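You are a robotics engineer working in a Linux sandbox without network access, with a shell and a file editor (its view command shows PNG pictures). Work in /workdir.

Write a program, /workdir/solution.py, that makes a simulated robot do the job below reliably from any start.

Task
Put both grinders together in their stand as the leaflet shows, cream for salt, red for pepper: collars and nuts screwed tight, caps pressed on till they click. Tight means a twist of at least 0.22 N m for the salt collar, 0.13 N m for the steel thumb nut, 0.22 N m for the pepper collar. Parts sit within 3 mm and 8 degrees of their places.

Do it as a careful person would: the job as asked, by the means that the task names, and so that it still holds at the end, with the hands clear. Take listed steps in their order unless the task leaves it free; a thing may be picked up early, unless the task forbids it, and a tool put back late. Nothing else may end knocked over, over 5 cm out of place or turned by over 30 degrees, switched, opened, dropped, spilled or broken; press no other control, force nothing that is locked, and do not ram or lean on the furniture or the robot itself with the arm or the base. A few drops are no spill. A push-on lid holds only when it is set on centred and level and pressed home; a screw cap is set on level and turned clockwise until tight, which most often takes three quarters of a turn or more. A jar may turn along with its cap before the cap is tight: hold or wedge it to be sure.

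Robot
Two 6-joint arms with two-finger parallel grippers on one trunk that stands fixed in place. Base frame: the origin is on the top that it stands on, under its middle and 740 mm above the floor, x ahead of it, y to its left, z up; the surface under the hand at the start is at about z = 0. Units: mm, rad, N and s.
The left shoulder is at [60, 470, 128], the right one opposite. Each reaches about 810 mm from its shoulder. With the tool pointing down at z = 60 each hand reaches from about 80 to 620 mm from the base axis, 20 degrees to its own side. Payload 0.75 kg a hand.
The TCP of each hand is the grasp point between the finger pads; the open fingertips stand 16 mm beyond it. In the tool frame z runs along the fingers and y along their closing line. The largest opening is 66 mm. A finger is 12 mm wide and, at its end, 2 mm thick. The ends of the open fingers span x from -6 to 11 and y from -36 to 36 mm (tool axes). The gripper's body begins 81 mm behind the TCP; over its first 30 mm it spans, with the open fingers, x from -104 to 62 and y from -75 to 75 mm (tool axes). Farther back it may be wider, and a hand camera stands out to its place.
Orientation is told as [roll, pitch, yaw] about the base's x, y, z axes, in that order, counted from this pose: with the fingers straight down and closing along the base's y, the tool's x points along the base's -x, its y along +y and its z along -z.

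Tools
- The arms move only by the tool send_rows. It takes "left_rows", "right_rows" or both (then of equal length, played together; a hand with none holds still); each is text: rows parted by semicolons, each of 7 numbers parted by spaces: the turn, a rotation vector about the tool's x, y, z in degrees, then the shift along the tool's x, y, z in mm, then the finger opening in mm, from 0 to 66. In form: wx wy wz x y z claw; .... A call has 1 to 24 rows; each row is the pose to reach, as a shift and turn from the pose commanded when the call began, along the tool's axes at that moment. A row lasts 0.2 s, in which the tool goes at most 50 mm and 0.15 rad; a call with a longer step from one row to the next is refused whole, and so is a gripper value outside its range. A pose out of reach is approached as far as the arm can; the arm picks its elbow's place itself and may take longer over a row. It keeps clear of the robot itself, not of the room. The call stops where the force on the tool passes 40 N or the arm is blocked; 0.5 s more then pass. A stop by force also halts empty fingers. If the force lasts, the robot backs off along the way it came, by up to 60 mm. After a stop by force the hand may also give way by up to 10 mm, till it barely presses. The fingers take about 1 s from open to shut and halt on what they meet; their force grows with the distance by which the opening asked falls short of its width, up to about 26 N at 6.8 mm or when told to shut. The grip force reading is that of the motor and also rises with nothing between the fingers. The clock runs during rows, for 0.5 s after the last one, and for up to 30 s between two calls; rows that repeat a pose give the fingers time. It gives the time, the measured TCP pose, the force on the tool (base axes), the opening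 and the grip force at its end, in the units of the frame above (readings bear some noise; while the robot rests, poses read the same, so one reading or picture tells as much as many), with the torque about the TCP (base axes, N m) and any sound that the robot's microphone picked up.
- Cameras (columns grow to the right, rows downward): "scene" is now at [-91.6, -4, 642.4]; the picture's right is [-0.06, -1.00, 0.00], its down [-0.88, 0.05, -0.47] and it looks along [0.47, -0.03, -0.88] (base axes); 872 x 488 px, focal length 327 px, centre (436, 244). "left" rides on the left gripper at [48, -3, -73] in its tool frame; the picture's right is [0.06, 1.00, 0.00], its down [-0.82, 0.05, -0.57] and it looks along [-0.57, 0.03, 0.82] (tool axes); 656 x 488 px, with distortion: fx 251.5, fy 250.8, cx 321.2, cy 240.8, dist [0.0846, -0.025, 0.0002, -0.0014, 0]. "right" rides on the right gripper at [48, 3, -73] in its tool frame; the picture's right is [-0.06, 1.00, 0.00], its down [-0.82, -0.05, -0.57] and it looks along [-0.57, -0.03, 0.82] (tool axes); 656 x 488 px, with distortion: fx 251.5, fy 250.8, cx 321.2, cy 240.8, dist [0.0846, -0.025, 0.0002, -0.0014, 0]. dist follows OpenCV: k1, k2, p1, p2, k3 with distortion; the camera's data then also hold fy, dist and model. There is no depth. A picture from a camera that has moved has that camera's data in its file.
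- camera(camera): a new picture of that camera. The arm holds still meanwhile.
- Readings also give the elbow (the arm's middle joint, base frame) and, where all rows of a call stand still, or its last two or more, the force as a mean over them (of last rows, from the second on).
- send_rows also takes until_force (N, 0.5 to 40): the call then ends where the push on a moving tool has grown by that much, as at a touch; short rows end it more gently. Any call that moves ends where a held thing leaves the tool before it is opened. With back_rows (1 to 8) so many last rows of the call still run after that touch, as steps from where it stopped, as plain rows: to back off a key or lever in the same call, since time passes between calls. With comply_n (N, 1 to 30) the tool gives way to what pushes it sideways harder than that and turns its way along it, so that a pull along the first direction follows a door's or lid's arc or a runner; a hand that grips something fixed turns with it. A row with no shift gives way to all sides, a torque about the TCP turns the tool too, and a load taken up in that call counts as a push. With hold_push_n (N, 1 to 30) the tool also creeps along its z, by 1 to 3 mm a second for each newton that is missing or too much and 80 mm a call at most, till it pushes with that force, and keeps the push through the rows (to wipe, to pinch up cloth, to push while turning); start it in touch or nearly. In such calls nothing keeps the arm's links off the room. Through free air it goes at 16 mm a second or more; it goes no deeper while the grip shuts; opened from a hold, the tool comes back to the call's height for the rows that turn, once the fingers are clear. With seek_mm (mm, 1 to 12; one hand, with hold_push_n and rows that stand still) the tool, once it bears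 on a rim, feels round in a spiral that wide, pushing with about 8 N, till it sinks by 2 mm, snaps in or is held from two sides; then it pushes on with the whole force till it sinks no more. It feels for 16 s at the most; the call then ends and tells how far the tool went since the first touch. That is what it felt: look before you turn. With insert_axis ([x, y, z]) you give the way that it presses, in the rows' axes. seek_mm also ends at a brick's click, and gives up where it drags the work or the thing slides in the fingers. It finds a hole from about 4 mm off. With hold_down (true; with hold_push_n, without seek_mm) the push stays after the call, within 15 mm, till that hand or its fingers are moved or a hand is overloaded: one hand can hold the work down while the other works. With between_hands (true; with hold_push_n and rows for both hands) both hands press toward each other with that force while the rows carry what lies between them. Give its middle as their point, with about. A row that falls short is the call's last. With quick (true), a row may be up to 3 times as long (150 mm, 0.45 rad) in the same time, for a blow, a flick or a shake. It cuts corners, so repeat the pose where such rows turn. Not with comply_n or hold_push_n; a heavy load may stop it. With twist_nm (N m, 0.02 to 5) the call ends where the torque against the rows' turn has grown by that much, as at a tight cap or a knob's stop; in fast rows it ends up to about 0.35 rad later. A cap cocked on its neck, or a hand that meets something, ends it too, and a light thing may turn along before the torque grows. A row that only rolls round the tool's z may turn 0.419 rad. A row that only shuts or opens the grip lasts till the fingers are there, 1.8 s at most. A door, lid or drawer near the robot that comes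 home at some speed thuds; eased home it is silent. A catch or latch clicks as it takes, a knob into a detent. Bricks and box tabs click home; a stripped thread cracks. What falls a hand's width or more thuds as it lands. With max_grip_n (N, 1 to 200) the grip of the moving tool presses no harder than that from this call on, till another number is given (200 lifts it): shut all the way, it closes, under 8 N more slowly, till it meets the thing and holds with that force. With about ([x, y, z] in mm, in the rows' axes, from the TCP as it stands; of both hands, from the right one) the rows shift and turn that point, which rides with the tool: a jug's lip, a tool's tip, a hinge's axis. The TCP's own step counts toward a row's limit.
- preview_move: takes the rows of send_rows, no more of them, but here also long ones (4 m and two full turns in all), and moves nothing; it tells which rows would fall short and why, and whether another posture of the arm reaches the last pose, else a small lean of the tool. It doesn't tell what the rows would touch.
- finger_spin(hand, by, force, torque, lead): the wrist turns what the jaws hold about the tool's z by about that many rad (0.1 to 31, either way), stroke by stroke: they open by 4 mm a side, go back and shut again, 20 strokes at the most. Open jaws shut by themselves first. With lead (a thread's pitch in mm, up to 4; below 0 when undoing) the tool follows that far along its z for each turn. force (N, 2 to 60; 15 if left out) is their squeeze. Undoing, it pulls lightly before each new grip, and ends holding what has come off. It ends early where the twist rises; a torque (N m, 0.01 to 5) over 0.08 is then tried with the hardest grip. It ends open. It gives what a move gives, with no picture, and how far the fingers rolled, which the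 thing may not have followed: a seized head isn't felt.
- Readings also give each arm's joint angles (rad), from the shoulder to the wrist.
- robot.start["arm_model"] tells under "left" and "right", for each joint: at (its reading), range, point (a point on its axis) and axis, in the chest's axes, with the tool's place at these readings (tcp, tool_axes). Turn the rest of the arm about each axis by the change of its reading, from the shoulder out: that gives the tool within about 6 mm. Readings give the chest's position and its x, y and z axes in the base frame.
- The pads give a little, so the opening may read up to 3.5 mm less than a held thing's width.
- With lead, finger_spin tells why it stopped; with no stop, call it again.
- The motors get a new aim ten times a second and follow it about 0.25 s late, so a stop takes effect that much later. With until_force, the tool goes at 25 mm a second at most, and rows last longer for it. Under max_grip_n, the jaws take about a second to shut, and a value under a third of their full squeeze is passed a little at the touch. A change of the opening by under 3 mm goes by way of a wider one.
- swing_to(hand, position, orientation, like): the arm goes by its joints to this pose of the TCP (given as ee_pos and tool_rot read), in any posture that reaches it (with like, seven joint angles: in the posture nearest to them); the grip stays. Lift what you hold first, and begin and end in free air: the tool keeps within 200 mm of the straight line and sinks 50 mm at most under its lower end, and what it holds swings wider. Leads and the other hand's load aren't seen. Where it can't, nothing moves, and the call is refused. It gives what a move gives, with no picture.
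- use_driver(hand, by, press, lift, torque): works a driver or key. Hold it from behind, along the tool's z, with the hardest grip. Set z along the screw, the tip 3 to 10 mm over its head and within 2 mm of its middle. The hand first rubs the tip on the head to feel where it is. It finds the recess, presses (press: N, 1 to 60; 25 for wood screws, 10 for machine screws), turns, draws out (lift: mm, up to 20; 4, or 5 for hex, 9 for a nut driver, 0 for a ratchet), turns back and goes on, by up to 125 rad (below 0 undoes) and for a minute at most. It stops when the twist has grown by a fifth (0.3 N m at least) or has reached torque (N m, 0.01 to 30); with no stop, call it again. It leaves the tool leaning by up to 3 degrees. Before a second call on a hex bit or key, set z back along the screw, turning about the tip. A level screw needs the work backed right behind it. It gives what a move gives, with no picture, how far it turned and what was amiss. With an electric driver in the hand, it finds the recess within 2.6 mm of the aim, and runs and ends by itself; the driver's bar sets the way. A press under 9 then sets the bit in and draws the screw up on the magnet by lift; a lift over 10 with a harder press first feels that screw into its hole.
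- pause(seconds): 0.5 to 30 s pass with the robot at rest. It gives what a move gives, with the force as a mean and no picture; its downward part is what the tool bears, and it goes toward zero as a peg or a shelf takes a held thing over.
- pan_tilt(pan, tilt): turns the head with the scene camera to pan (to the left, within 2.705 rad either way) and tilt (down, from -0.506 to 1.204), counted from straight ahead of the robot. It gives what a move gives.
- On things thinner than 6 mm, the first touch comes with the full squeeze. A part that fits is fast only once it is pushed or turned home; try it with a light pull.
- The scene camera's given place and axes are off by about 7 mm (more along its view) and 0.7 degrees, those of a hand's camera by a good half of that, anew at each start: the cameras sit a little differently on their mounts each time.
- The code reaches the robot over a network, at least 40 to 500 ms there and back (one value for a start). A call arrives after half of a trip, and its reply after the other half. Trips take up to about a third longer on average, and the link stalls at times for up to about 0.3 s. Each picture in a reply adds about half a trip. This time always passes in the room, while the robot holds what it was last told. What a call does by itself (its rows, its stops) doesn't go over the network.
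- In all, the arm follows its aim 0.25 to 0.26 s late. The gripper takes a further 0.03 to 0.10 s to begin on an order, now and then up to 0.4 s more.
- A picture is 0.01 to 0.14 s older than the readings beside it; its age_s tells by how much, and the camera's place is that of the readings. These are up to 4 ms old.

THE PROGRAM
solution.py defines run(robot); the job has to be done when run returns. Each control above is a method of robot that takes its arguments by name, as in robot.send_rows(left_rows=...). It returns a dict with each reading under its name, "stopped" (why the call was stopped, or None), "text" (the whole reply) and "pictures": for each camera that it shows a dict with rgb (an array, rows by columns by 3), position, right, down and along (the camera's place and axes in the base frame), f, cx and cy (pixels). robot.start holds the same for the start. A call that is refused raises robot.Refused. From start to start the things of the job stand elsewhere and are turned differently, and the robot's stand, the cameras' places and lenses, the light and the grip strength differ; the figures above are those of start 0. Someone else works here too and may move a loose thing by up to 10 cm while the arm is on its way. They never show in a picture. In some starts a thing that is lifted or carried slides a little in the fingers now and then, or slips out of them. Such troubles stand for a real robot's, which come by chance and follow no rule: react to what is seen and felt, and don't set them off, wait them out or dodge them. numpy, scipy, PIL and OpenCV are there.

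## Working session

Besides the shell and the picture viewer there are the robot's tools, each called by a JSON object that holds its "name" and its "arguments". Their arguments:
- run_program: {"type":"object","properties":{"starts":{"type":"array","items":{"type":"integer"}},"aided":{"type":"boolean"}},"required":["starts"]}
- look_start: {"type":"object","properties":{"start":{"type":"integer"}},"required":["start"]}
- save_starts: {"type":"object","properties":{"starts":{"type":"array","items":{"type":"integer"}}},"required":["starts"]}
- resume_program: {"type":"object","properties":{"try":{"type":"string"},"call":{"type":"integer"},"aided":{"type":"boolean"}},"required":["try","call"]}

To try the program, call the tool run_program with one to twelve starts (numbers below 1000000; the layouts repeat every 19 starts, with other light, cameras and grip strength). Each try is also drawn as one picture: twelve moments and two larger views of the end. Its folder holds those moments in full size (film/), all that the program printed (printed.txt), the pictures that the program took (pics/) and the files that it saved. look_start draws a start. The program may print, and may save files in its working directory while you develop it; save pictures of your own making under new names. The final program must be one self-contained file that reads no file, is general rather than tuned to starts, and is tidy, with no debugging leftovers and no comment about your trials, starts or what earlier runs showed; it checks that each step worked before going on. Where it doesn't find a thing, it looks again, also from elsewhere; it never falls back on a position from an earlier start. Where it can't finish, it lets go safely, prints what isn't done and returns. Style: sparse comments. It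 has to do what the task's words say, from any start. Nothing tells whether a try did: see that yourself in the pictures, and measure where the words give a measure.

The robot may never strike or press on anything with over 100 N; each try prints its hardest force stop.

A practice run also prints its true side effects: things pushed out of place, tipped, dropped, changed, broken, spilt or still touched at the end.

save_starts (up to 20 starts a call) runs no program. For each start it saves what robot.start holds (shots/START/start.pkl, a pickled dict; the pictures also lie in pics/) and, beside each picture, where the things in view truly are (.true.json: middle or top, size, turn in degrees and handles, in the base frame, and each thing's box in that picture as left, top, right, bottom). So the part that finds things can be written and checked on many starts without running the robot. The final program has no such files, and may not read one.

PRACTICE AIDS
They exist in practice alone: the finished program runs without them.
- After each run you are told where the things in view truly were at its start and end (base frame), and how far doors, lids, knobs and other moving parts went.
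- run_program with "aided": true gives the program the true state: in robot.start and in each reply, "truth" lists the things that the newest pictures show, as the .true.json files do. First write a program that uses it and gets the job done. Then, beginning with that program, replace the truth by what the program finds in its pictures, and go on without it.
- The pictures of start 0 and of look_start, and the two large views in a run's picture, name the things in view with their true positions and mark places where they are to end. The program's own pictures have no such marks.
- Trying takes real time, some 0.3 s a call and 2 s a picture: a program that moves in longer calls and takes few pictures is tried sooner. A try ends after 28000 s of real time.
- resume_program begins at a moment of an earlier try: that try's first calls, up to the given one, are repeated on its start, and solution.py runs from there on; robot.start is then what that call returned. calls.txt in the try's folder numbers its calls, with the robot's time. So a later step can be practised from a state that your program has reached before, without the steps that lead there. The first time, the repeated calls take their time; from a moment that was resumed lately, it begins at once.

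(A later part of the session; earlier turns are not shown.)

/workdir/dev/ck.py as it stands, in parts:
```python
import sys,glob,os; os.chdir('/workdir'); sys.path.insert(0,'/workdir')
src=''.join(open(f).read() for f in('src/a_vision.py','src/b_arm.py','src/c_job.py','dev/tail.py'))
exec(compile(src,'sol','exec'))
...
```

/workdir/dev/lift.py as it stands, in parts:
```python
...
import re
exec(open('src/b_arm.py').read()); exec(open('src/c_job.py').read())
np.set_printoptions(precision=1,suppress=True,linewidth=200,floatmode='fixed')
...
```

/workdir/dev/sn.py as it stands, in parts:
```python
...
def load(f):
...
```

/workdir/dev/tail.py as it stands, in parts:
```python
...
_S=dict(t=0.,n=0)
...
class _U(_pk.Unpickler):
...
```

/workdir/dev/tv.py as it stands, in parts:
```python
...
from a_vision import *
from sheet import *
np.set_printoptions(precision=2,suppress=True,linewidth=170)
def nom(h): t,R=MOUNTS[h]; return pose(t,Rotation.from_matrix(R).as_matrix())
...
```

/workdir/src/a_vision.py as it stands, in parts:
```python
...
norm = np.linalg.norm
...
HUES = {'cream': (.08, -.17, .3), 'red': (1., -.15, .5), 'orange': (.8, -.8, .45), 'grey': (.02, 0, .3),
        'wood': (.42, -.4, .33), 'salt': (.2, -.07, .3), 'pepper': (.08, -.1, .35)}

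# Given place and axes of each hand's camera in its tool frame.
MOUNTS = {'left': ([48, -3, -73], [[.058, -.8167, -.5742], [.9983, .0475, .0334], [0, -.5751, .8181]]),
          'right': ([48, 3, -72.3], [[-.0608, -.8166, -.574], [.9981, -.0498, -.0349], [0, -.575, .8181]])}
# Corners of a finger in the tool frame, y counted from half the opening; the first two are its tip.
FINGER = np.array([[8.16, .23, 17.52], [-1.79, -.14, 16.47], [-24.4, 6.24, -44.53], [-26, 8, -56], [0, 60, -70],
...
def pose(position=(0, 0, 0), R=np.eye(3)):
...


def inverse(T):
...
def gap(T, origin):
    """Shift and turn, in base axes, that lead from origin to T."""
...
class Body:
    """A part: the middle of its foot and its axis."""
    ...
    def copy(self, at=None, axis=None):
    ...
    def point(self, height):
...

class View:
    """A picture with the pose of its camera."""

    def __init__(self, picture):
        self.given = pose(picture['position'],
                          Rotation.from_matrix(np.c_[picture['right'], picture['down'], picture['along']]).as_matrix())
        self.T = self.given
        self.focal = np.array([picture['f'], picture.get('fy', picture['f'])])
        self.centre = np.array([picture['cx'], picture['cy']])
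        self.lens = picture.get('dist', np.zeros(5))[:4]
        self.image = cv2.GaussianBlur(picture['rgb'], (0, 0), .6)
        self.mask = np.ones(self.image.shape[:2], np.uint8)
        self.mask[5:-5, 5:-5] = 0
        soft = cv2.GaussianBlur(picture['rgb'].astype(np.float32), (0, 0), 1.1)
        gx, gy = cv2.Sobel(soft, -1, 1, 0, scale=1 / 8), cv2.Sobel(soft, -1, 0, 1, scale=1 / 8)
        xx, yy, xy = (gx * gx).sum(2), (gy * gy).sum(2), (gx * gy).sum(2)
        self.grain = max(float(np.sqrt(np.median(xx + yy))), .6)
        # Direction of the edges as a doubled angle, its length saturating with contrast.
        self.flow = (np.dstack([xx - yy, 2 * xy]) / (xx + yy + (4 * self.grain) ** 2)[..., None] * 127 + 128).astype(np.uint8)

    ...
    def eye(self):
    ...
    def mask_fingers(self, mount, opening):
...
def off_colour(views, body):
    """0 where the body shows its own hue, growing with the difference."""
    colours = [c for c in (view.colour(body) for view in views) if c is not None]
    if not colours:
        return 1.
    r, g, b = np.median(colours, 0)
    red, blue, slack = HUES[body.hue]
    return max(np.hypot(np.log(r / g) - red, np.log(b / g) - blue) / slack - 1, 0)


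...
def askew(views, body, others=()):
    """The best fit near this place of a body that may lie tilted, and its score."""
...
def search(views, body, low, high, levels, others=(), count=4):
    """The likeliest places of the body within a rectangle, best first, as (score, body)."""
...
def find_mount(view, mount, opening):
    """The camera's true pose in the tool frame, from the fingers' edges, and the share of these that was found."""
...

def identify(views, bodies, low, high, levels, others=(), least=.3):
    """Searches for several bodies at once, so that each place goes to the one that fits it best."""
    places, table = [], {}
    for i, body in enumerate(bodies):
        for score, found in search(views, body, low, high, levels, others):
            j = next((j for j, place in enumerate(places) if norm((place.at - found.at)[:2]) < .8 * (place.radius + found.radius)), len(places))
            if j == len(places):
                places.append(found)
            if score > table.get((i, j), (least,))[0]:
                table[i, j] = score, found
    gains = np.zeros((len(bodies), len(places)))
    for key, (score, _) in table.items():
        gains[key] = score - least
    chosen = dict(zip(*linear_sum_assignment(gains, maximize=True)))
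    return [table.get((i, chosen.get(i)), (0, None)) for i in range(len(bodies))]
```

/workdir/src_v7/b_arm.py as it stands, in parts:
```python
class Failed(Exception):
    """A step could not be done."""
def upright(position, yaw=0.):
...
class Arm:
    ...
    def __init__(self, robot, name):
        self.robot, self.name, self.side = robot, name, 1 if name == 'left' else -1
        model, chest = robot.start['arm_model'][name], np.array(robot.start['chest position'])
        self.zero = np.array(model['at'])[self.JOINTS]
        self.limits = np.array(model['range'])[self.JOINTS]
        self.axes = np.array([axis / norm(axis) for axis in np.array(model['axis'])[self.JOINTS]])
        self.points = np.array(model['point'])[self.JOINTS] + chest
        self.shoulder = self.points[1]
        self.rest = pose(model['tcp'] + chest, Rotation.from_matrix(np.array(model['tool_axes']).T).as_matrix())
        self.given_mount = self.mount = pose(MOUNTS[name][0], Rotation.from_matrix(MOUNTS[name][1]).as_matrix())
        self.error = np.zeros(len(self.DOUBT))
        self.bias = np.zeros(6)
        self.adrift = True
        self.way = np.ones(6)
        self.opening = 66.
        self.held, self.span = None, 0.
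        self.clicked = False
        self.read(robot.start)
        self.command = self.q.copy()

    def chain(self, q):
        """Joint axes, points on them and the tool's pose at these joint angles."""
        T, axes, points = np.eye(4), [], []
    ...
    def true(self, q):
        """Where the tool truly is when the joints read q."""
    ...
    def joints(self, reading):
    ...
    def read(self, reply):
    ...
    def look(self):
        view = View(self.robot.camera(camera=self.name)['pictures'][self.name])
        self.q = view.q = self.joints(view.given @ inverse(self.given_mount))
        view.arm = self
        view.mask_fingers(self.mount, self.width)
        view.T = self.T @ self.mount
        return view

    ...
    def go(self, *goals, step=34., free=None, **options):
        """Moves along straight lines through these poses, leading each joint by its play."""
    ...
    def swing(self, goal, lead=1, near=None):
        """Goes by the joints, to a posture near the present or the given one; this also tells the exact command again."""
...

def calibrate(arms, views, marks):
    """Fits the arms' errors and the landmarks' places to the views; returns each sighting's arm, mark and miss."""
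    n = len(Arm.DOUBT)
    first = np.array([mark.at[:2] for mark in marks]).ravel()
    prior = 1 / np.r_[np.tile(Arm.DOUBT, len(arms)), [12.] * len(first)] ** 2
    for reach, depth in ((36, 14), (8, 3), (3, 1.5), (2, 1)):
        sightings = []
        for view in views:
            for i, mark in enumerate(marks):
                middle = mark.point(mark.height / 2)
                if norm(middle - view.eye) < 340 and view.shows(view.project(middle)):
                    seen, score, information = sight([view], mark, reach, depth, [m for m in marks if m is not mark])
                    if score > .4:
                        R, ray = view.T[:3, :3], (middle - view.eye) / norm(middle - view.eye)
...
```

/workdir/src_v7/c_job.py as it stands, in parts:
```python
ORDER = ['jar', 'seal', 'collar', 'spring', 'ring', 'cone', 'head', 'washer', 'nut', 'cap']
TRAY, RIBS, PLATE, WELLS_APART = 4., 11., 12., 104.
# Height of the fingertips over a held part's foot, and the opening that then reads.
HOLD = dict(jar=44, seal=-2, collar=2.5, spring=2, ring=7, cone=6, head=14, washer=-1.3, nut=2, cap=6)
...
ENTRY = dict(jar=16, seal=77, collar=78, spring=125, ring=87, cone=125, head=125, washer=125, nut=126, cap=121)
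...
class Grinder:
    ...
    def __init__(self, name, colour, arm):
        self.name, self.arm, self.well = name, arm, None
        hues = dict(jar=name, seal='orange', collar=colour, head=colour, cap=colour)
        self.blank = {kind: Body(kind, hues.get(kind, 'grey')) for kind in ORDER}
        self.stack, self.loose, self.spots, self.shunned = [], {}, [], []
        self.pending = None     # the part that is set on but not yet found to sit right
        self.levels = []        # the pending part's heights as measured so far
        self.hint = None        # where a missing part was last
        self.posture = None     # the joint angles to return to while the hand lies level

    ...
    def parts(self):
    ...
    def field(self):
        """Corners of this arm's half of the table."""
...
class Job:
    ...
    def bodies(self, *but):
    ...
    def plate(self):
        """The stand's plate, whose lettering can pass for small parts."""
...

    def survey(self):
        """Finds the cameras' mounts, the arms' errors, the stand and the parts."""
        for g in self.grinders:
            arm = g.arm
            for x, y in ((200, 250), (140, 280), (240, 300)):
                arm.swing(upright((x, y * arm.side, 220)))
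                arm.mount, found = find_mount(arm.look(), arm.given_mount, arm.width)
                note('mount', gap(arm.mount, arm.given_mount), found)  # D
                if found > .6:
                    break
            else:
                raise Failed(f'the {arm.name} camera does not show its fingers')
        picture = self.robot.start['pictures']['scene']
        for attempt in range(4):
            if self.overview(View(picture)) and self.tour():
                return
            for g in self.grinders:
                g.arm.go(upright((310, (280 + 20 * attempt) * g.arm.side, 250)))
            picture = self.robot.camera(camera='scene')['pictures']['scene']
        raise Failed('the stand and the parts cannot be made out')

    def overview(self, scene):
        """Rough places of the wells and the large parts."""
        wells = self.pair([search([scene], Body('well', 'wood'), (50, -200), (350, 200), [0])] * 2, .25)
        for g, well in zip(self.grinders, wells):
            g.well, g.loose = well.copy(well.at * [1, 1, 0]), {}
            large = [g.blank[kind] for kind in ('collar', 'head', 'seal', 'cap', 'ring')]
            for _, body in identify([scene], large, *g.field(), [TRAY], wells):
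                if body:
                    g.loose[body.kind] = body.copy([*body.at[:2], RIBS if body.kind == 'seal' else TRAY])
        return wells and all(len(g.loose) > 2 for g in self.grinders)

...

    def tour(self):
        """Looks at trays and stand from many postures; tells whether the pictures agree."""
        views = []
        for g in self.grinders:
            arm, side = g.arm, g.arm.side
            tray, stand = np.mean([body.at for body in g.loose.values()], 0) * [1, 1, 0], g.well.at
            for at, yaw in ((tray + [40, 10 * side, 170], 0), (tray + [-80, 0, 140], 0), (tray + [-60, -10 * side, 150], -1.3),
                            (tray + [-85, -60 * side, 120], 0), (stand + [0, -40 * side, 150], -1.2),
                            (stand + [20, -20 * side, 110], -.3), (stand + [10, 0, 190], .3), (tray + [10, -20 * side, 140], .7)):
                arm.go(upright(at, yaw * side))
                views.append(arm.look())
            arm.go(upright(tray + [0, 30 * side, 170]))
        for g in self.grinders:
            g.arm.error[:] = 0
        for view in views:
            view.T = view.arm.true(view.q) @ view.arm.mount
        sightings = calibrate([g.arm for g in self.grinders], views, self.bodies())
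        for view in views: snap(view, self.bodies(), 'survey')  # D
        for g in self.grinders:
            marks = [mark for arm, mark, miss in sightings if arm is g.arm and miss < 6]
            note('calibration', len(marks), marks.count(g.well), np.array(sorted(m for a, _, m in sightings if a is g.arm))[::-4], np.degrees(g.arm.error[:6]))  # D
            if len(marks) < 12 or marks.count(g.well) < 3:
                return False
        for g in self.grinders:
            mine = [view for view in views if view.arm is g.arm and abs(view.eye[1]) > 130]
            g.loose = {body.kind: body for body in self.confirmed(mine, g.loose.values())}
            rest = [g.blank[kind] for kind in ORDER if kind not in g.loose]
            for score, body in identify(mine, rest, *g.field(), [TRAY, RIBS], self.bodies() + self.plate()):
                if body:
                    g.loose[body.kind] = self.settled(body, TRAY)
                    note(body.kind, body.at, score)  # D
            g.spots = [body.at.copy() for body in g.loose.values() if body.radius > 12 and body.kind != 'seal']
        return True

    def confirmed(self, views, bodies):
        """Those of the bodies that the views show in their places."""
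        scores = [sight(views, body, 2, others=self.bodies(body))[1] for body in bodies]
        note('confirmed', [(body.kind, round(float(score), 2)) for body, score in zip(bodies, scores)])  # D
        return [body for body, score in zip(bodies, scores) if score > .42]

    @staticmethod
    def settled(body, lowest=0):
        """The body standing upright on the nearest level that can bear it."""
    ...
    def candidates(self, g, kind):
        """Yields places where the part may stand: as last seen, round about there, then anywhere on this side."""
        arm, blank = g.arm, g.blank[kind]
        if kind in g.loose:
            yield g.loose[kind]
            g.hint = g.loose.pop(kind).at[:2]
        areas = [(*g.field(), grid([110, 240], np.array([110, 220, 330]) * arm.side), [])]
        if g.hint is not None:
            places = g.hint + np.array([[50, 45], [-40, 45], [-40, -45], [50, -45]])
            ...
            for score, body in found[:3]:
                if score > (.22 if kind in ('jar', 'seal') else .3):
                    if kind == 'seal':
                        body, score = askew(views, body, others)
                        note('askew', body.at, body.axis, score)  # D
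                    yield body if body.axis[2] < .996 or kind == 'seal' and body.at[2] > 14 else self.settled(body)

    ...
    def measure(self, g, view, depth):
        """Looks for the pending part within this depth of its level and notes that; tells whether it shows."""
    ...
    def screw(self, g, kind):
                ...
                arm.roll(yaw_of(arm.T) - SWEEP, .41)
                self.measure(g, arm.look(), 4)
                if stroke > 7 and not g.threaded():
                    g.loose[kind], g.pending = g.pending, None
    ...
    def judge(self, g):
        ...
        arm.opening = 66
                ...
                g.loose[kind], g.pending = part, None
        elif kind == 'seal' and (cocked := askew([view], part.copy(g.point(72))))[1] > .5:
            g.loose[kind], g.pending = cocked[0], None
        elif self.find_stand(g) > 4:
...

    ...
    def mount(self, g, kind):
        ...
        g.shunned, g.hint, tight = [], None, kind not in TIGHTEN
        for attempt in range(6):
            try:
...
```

```bash
cd /workdir; python3 - <<'E'
def sub(path, pairs):
    s=open(path).read()
    for a,b in pairs:
        assert s.count(a)==1,(path,a,s.count(a))
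        s=s.replace(a,b)
    open(path,'w').write(s)
s=open('src/a_vision.py').read()
a=s.index("# Given place and axes of each hand's camera"); b=s.index('# Corners of a finger')
open('dev/mounts.py','w').write(s[a:b])
open('src/a_vision.py','w').write(s[:a]+s[b:])
sub('src/a_vision.py',[
("""        self.given = pose(picture['position'],
                          Rotation.from_matrix(np.c_[picture['right'], picture['down'], picture['along']]).as_matrix())
        self.T = self.given
""","""        self.T = self.given = camera_pose(picture)
"""),
("""class View:
""","""def camera_pose(picture):
    return pose(picture['position'], Rotation.from_matrix(np.c_[picture['right'], picture['down'], picture['along']]).as_matrix())


class View:
"""),
("""    red, blue, slack = HUES[body.hue]
    return max(np.hypot(np.log(r / g) - red, np.log(b / g) - blue) / slack - 1, 0)
""","""    *own, slack = HUES[body.hue]
    # Overexposure washes a colour out.
    washed = np.outer(np.linspace(np.interp(max(r, g, b), (200, 255), (1, .3)), 1, 8), own)
    return max(norm(np.log([r / g, b / g]) - washed, axis=1).min() / slack - 1, 0)
"""),
])
sub('src/b_arm.py',[
("""        self.given_mount = self.mount = pose(MOUNTS[name][0], Rotation.from_matrix(MOUNTS[name][1]).as_matrix())
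""",""),
("""        self.command = self.q.copy()

""","""        self.command = self.q.copy()
        self.mount = inverse(self.T) @ camera_pose(robot.start['pictures'][name])

"""),
("""        self.q = view.q = self.joints(view.given @ inverse(self.given_mount))
        view.arm = self
""","""        view.arm, view.q = self, self.q
"""),
("def calibrate(arms, views, marks):","def calibrate(arms, views, marks, stages):"),
("in ((36, 14), (8, 3), (3, 1.5), (2, 1)):","in stages:"),
])
s=open('src/c_job.py').read()
a=s.index('    def survey(self):'); b=s.index('    def overview(self')
s=s[:a]+'''    def survey(self):
        """Finds the cameras' mounts, the arms' errors, the stand and the parts."""
        for g in self.grinders:
            arm, fits = g.arm, []
            for x, y in ((200, 250), (140, 280), (240, 300), (150, 180)):
                arm.swing(upright((x, y * arm.side, 220)))
                fits.append(find_mount(arm.look(), arm.mount, arm.width))
                note('mount', gap(fits[-1][0], arm.mount), fits[-1][1])  # D
                if fits[-1][1] > .88:
                    break
            arm.mount, found = max(fits, key=lambda item: item[1])
            if found < .7:
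                raise Failed(f'the {arm.name} camera does not show its fingers')
        picture = self.robot.start['pictures']['scene']
        for attempt in range(4):
            if self.overview(View(picture)) and self.sort_out(self.tour()):
                return
            for g in self.grinders:
                g.arm.go(upright((310, (280 + 20 * attempt) * g.arm.side, 250)))
            picture = self.robot.camera(camera='scene')['pictures']['scene']
        raise Failed('the stand and the parts cannot be made out')

'''+s[b:]
a=s.index('    def tour(self):'); b=s.index('    def confirmed(self')
s=s[:a]+'''    def tour(self):
        """Pictures of the trays and the stand from many postures."""
        views = []
        for g in self.grinders:
            arm, side = g.arm, g.arm.side
            tray, stand = np.mean([body.at for body in g.loose.values()], 0) * [1, 1, 0], g.well.at
            for at, yaw in ((tray + [40, 10 * side, 170], 0), (tray + [-80, 0, 140], 0), (tray + [-60, -10 * side, 150], -1.3),
                            (tray + [-85, -60 * side, 120], 0), (stand + [0, -40 * side, 150], -1.2),
                            (stand + [20, -20 * side, 110], -.3), (stand + [10, 0, 190], .3), (tray + [10, -20 * side, 140], .7)):
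                arm.go(upright(at, yaw * side))
                views.append(arm.look())
            arm.go(upright(tray + [0, 30 * side, 170]))
        return views

    def sort_out(self, views):
        """Calibrates the arms and tells the parts apart; tells whether the pictures agree."""
        arms = [g.arm for g in self.grinders]
        for arm in arms:
            arm.error[:] = 0
        for view in views:
            view.T = view.arm.true(view.q) @ view.arm.mount
        calibrate(arms, views, self.bodies(), ((36, 14), (8, 3), (3, 1.5)))
        for g in self.grinders:
            g.loose = {}
            self.list_parts(g, views, LARGE)
        sightings = calibrate(arms, views, [body for body in self.bodies() if body.kind != 'jar'], ((4, 2), (2, 1)))
        for view in views: snap(view, self.bodies(), 'survey')  # D
        for g in self.grinders:
            marks = [mark for arm, mark, miss in sightings if arm is g.arm and miss < 6]
            note('calibration', len(marks), marks.count(g.well), np.array(sorted(m for a, _, m in sightings if a is g.arm))[::-4], np.degrees(g.arm.error[:6]))  # D
            if len(marks) < 12 or marks.count(g.well) < 3:
                return False
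        for g in self.grinders:
            g.spots = [body.at.copy() for body in g.loose.values() if body.kind != 'seal']
            self.list_parts(g, views, [kind for kind in ORDER if kind not in g.loose])
        return True

    def list_parts(self, g, views, kinds):
        views = [view for view in views if view.arm is g.arm and abs(view.eye[1]) > 130]
        for score, body in identify(views, [g.blank[kind] for kind in kinds], *g.field(), [TRAY, RIBS], self.bodies() + self.plate()):
            if body:
                g.loose[body.kind] = self.settled(body, TRAY)
                note(g.name, body.kind, body.at, score)  # D

'''+s[b:]
open('src/c_job.py','w').write(s)
sub('src/c_job.py',[
("TRAY, RIBS, PLATE,","LARGE = ['jar', 'seal', 'collar', 'ring', 'head', 'cap']\nTRAY, RIBS, PLATE,"),
("""            large = [g.blank[kind] for kind in ('collar', 'head', 'seal', 'cap', 'ring')]
            for _, body in identify([scene], large, *g.field(), [TRAY], wells):
                if body:
""","""            for _, body in identify([scene], [g.blank[kind] for kind in LARGE], *g.field(), [TRAY], wells):
                if body and body.kind != 'jar':
"""),
("""                if score > (.22 if kind in ('jar', 'seal') else .3):
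                    if kind == 'seal':
                        body, score = askew(views, body, others)
                        note('askew', body.at, body.axis, score)  # D
""","""                if score > (.22 if kind in LARGE else .3):
                    if kind == 'seal' or kind in LARGE and score < .55:
                        tipped, better = askew(views, body, others)
                        note('askew', tipped.at, tipped.axis, better)  # D
                        body = tipped if kind == 'seal' or better > score + .1 else body
"""),
("""                self.measure(g, arm.look(), 4)
                if stroke > 7""","""                if not self.measure(g, arm.look(), 4):
                    raise Failed(f'the {kind} does not show on the grinder')
                if stroke > 7"""),
("""        elif kind == 'seal' and (cocked := askew([view], part.copy(g.point(72))))[1] > .5:
""","""        elif kind in ('seal', 'collar', 'cap') and (cocked := askew([view], part.copy(g.point(ENTRY[kind] - 5))))[1] > .5:
"""),
("for attempt in range(6):","for attempt in range(8):"),
])
sub('dev/tv.py',[("from sheet import *","from sheet import *\nfrom mounts import MOUNTS")])
E
cat > dev/sv.py <<'E'
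# replays the survey offline: sv.py k runs...
import sys,os,glob,json,pickle,time; os.environ['OPENBLAS_NUM_THREADS']='1'; os.chdir('/workdir')
src=''.join(open(f).read() for f in('src/a_vision.py','src/b_arm.py','src/c_job.py','dev/tail.py'))
exec(src)
LOG=[]
def note(*a): LOG.append(' '.join(map(_f,a)))
def snap(*a): pass
_S['robot']=None
def pic(f): return dict(json.load(open(f)),rgb=cv2.imread(f[:-5]+'.png')[...,::-1].copy())
def views_of(run,job,pat='survey',n=16):
    J=[(f,json.load(open(f))) for f in sorted(glob.glob(run+'/pics/*.json')) if 'true' not in f]; V=[]
    for f in sorted(glob.glob(f'{run}/snap/*_{pat}.pkl'))[:n]:
        d=pickle.load(open(f,'rb')); G=d['view']['given']
        v=View(pic(min(J,key=lambda x:norm(np.array(x[1]['position'])-G[:3,3])+100*norm(np.array(x[1]['along'])-G[:3,2]))[0]))
        v.q=d['view']['q']; v.arm=job.grinders[f.split('_')[-2]=='r'].arm; v.T=d['view']['T']; V.append(v)
    return V
if __name__=='__main__':
  for run in sorted(r for p in sys.argv[2:] for r in glob.glob('runs/'+p))[int(sys.argv[1])::2]:
    ck=glob.glob(run+'/ck_*_survey.pkl')
    if not ck: continue
    job=_U(open(ck[0],'rb')).load(); old=[{k:b.at.copy() for k,b in g.loose.items()} for g in job.grinders]; wells=[g.well.at.copy() for g in job.grinders]
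    V=views_of(run,job); t=time.time(); LOG.clear()
    for g in job.grinders:
        a=g.arm; f=sorted(glob.glob(f'{run}/pics/00[1-9]_{a.name}.json'))[0]; a.mount=find_mount(View(pic(f)),a.given_mount,66)[0]
    for v in V: v.mask_fingers(v.arm.mount,66)
    ok=job.overview(View(pic(run+'/pics/000_scene.json'))); sc=[{k:b.at.copy() for k,b in g.loose.items()} for g in job.grinders]
    ok2=ok and job.sort_out(V)
    print(run,ok,ok2,f'{time.time()-t:.0f}s',[l.split('[')[0][12:] for l in LOG if l.startswith('calib')])
    for g,o,s,w in zip(job.grinders,old,sc,wells):
        S={l.split()[1]:l.split()[-1] for l in LOG if l.startswith(g.name)}
        print('   ',f'well {norm(g.well.at-w):.1f}',' '.join(f"{k} {S.get(k,'--')}"+('' if k not in g.loose else '(new)' if k not in o else f'({norm(g.loose[k].at-o[k]):.0f})'*int(norm(g.loose[k].at-o[k])>2))+('!scene'*int(k in s and k in g.loose and norm((s[k]-g.loose[k].at)[:2])>30)) for k in ORDER),flush=True)
E
(python3 dev/sv.py 0 '027*' > /tmp/sv0.txt 2>&1 &  python3 dev/sv.py 1 '027*' > /tmp/sv1.txt 2>&1; wait); cat /tmp/sv0.txt /tmp/sv1.txt
```

```text
runs/027_start75 True True 77s ['33 5 ', '31 5 ']
    well 0.3 jar 0.73 seal 0.83 collar 0.81 spring 0.63 ring 0.87 cone 0.87 head 0.79 washer 0.72 nut 0.79 cap 0.84
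    well 0.3 jar 0.76 seal 0.87 collar 0.82 spring 0.49 ring 0.84 cone 0.90 head 0.83 washer 0.67 nut 0.73 cap 0.82
runs/027_start77 True True 85s ['31 5 ', '31 5 ']
    well 0.9 jar 0.66 seal 0.91 collar 0.77 spring 0.64 ring 0.87 cone 0.87 head 0.80 washer 0.66 nut 0.73 cap 0.88
    well 0.9 jar 0.57 seal 0.91 collar 0.79 spring 0.48 ring 0.81 cone 0.92 head 0.76 washer 0.61 nut 0.78 cap 0.82
runs/027_start81 True True 77s ['30 5 ', '33 6 ']
    well 0.4 jar 0.76 seal 0.87 collar 0.78 spring 0.63 ring 0.85 cone 0.88 head 0.81 washer 0.68 nut 0.80 cap 0.89
    well 0.4 jar 0.78 seal 0.88 collar 0.79 spring 0.62 ring 0.87 cone 0.82 head 0.81 washer 0.65 nut 0.58 cap 0.80
runs/027_start86 True True 72s ['32 5 ', '30 5 ']
    well 1.0 jar 0.69 seal 0.90 collar 0.82 spring 0.67 ring 0.84 cone 0.89 head 0.84 washer 0.69 nut 0.78 cap 0.91
    well 1.0 jar 0.66 seal 0.92 collar 0.79 spring 0.53 ring 0.88 cone 0.86 head 0.79 washer 0.58 nut 0.72 cap 0.80
runs/027_start88 True True 75s ['36 6 ', '38 6 ']
    well 0.7 jar 0.59 seal 0.89 collar 0.74 spring 0.58 ring 0.84 cone 0.91 head 0.73 washer 0.63 nut 0.69 cap 0.85
    well 0.7 jar 0.55 seal 0.92 collar 0.79 spring 0.47(2) ring 0.80 cone 0.91 head 0.76 washer 0.61 nut 0.76 cap 0.86
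runs/027_start92 True True 83s ['33 5 ', '35 6 ']
    well 0.3 jar 0.57 seal 0.80 collar 0.74 spring 0.53 ring 0.80 cone 0.87 head 0.76 washer 0.61 nut 0.70 cap 0.85
    well 0.3 jar 0.68 seal 0.90 collar 0.80 spring 0.62 ring 0.85 cone 0.83 head 0.82 washer 0.65 nut 0.74 cap 0.83
runs/027_start76 True True 90s ['35 6 ', '31 6 ']
    well 0.4 jar 0.52 seal 0.90 collar 0.69 spring 0.66 ring 0.76 cone 0.87 head 0.69 washer 0.67 nut 0.79 cap 0.83
    well 0.4 jar 0.60 seal 0.93 collar 0.80 spring 0.68 ring 0.80 cone 0.91 head 0.79 washer 0.67 nut 0.70 cap 0.75
runs/027_start80 True True 86s ['30 5 ', '34 6 ']
    well 0.7 jar 0.71 seal 0.72 collar 0.71 spring 0.62 ring 0.73 cone 0.86 head 0.71 washer 0.59 nut 0.70 cap 0.84
    well 0.7 jar 0.58 seal 0.85 collar 0.78 spring 0.55 ring 0.76 cone 0.83 head 0.72 washer 0.53 nut 0.69 cap 0.76
runs/027_start83 True True 70s ['35 5 ', '31 5 ']
    well 1.2 jar 0.71 seal 0.93 collar 0.79 spring 0.69 ring 0.80 cone 0.90 head 0.81 washer 0.63 nut 0.75 cap 0.86
    well 1.3 jar 0.58 seal 0.93 collar 0.54 spring 0.63 ring 0.86 cone 0.86 head 0.75 washer 0.63 nut 0.67 cap 0.82
runs/027_start87 True True 76s ['35 5 ', '35 5 ']
    well 0.7 jar 0.54(new) seal 0.93 collar 0.65!scene spring 0.57 ring 0.74 cone 0.89 head 0.64(157)!scene washer 0.69 nut 0.79 cap 0.83
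    well 0.8 jar 0.51 seal 0.90 collar 0.76 spring 0.58 ring 0.73 cone 0.90 head 0.71 washer 0.69 nut 0.71 cap 0.85
runs/027_start89 True True 76s ['32 6 ', '36 5 ']
    well 0.8 jar 0.61 seal 0.84 collar 0.76 spring 0.57 ring 0.85 cone 0.88 head 0.82 washer 0.67 nut 0.74 cap 0.87
    well 0.8 jar 0.68 seal 0.91 collar 0.80 spring 0.46(2) ring 0.86 cone 0.88 head 0.83 washer 0.62 nut 0.68 cap 0.89
runs/027_start93 True True 78s ['32 4 ', '33 6 ']
    well 0.7 jar 0.71 seal 0.87 collar 0.77 spring 0.60 ring 0.75 cone 0.88 head 0.72 washer 0.66 nut 0.75 cap 0.82
    well 0.7 jar 0.75 seal 0.86 collar 0.79 spring 0.56 ring 0.73 cone 0.86 head 0.74 washer 0.65 nut 0.77 cap 0.84
```

```bash
cd /workdir; ls -la src solution.py; grep -n "given_mount\|MOUNTS" src/*.py; grep -n "def sort_out\|def list_parts\|def tour" src/c_job.py
```

```text
-rw-r--r-- 1 agent agent 81287 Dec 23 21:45 solution.py

src:
total 92
drwxr-xr-x  2 agent agent  4096 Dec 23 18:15 .
drwxr-xr-x 16 agent agent  4096 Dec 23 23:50 ..
-rw-r--r--  1 agent agent 20527 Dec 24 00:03 a_vision.py
-rw-r--r--  1 agent agent 15899 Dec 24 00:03 b_arm.py
-rw-r--r--  1 agent agent 42170 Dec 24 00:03 c_job.py
144:    def tour(self):
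158:    def sort_out(self, views):
181:    def list_parts(self, g, views, kinds):
```

```bash
cd /workdir; python3 - <<'E'
def sub(path, pairs):
    s=open(path).read()
    for a,b in pairs:
        assert s.count(a)==1,(path,a,s.count(a))
        s=s.replace(a,b)
    open(path,'w').write(s)
sub('src/a_vision.py',[
("def identify(views, bodies, low, high, levels, others=(), least=.3):","def identify(views, bodies, low, high, others=(), least=.3):"),
('"""Searches for several bodies at once, so that','"""Searches for several bodies at once, each on its level, so that'),
("in search(views, body, low, high, levels, others):","in search(views, body, low, high, [body.at[2]], others):"),
])
sub('src/c_job.py',[
("Body(kind, hues.get(kind, 'grey'))","Body(kind, hues.get(kind, 'grey'), Z * (RIBS if HOLD[kind] < 0 else TRAY))"),
("*g.field(), [TRAY], wells):","*g.field(), wells):"),
("body.copy([*body.at[:2], RIBS if body.kind == 'seal' else TRAY])","body.copy([*body.at[:2], g.blank[body.kind].at[2]])"),
("*g.field(), [TRAY, RIBS], self.bodies()","*g.field(), self.bodies()"),
])
s=open('dev/sv.py').read()
s=s.replace("    V=views_of(run,job); t=","    for g in job.grinders:\n        for k,b in g.blank.items(): b.at[2]=RIBS if HOLD[k]<0 else TRAY\n    V=views_of(run,job); t=")
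open('dev/sv.py','w').write(s)
E
(python3 dev/sv.py 0 '027_start8[378]' '027_start76' > /tmp/sv0.txt 2>&1 &  python3 dev/sv.py 1 '027_start8[378]' '027_start76' > /tmp/sv1.txt 2>&1; wait); cat /tmp/sv0.txt /tmp/sv1.txt; dev/build.sh x6; rm -rf src_v8; cp -r src src_v8
```

```text
runs/027_start76 True True 49s ['35 6 ', '31 6 ']
    well 0.4 jar 0.52 seal 0.90 collar 0.69 spring 0.66 ring 0.76 cone 0.87 head 0.69 washer 0.67 nut 0.78 cap 0.83
    well 0.4 jar 0.60 seal 0.93 collar 0.80 spring 0.68 ring 0.80 cone 0.91 head 0.79 washer 0.67 nut 0.70 cap 0.75
runs/027_start87 True True 48s ['35 5 ', '35 5 ']
    well 0.7 jar 0.54(new) seal 0.93 collar 0.65!scene spring 0.57 ring 0.74 cone 0.89 head 0.64(157)!scene washer 0.69 nut 0.79 cap 0.83
    well 0.9 jar 0.51 seal 0.90 collar 0.76 spring 0.58 ring 0.73 cone 0.90 head 0.71 washer 0.69 nut 0.72 cap 0.85
runs/027_start83 True True 49s ['35 5 ', '31 5 ']
    well 1.3 jar 0.71 seal 0.93 collar 0.79 spring 0.69 ring 0.80 cone 0.90 head 0.81 washer 0.63 nut 0.75 cap 0.86
    well 1.3 jar 0.58 seal 0.93 collar 0.54 spring 0.63 ring 0.86 cone 0.86 head 0.75 washer 0.63 nut 0.67 cap 0.82
runs/027_start88 True True 50s ['36 6 ', '38 6 ']
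    well 0.7 jar 0.59 seal 0.89 collar 0.74 spring 0.58 ring 0.84 cone 0.91 head 0.73 washer 0.63 nut 0.68 cap 0.85
    well 0.7 jar 0.55 seal 0.92 collar 0.79 spring 0.47(2) ring 0.80 cone 0.91 head 0.76 washer 0.61 nut 0.76 cap 0.86
```

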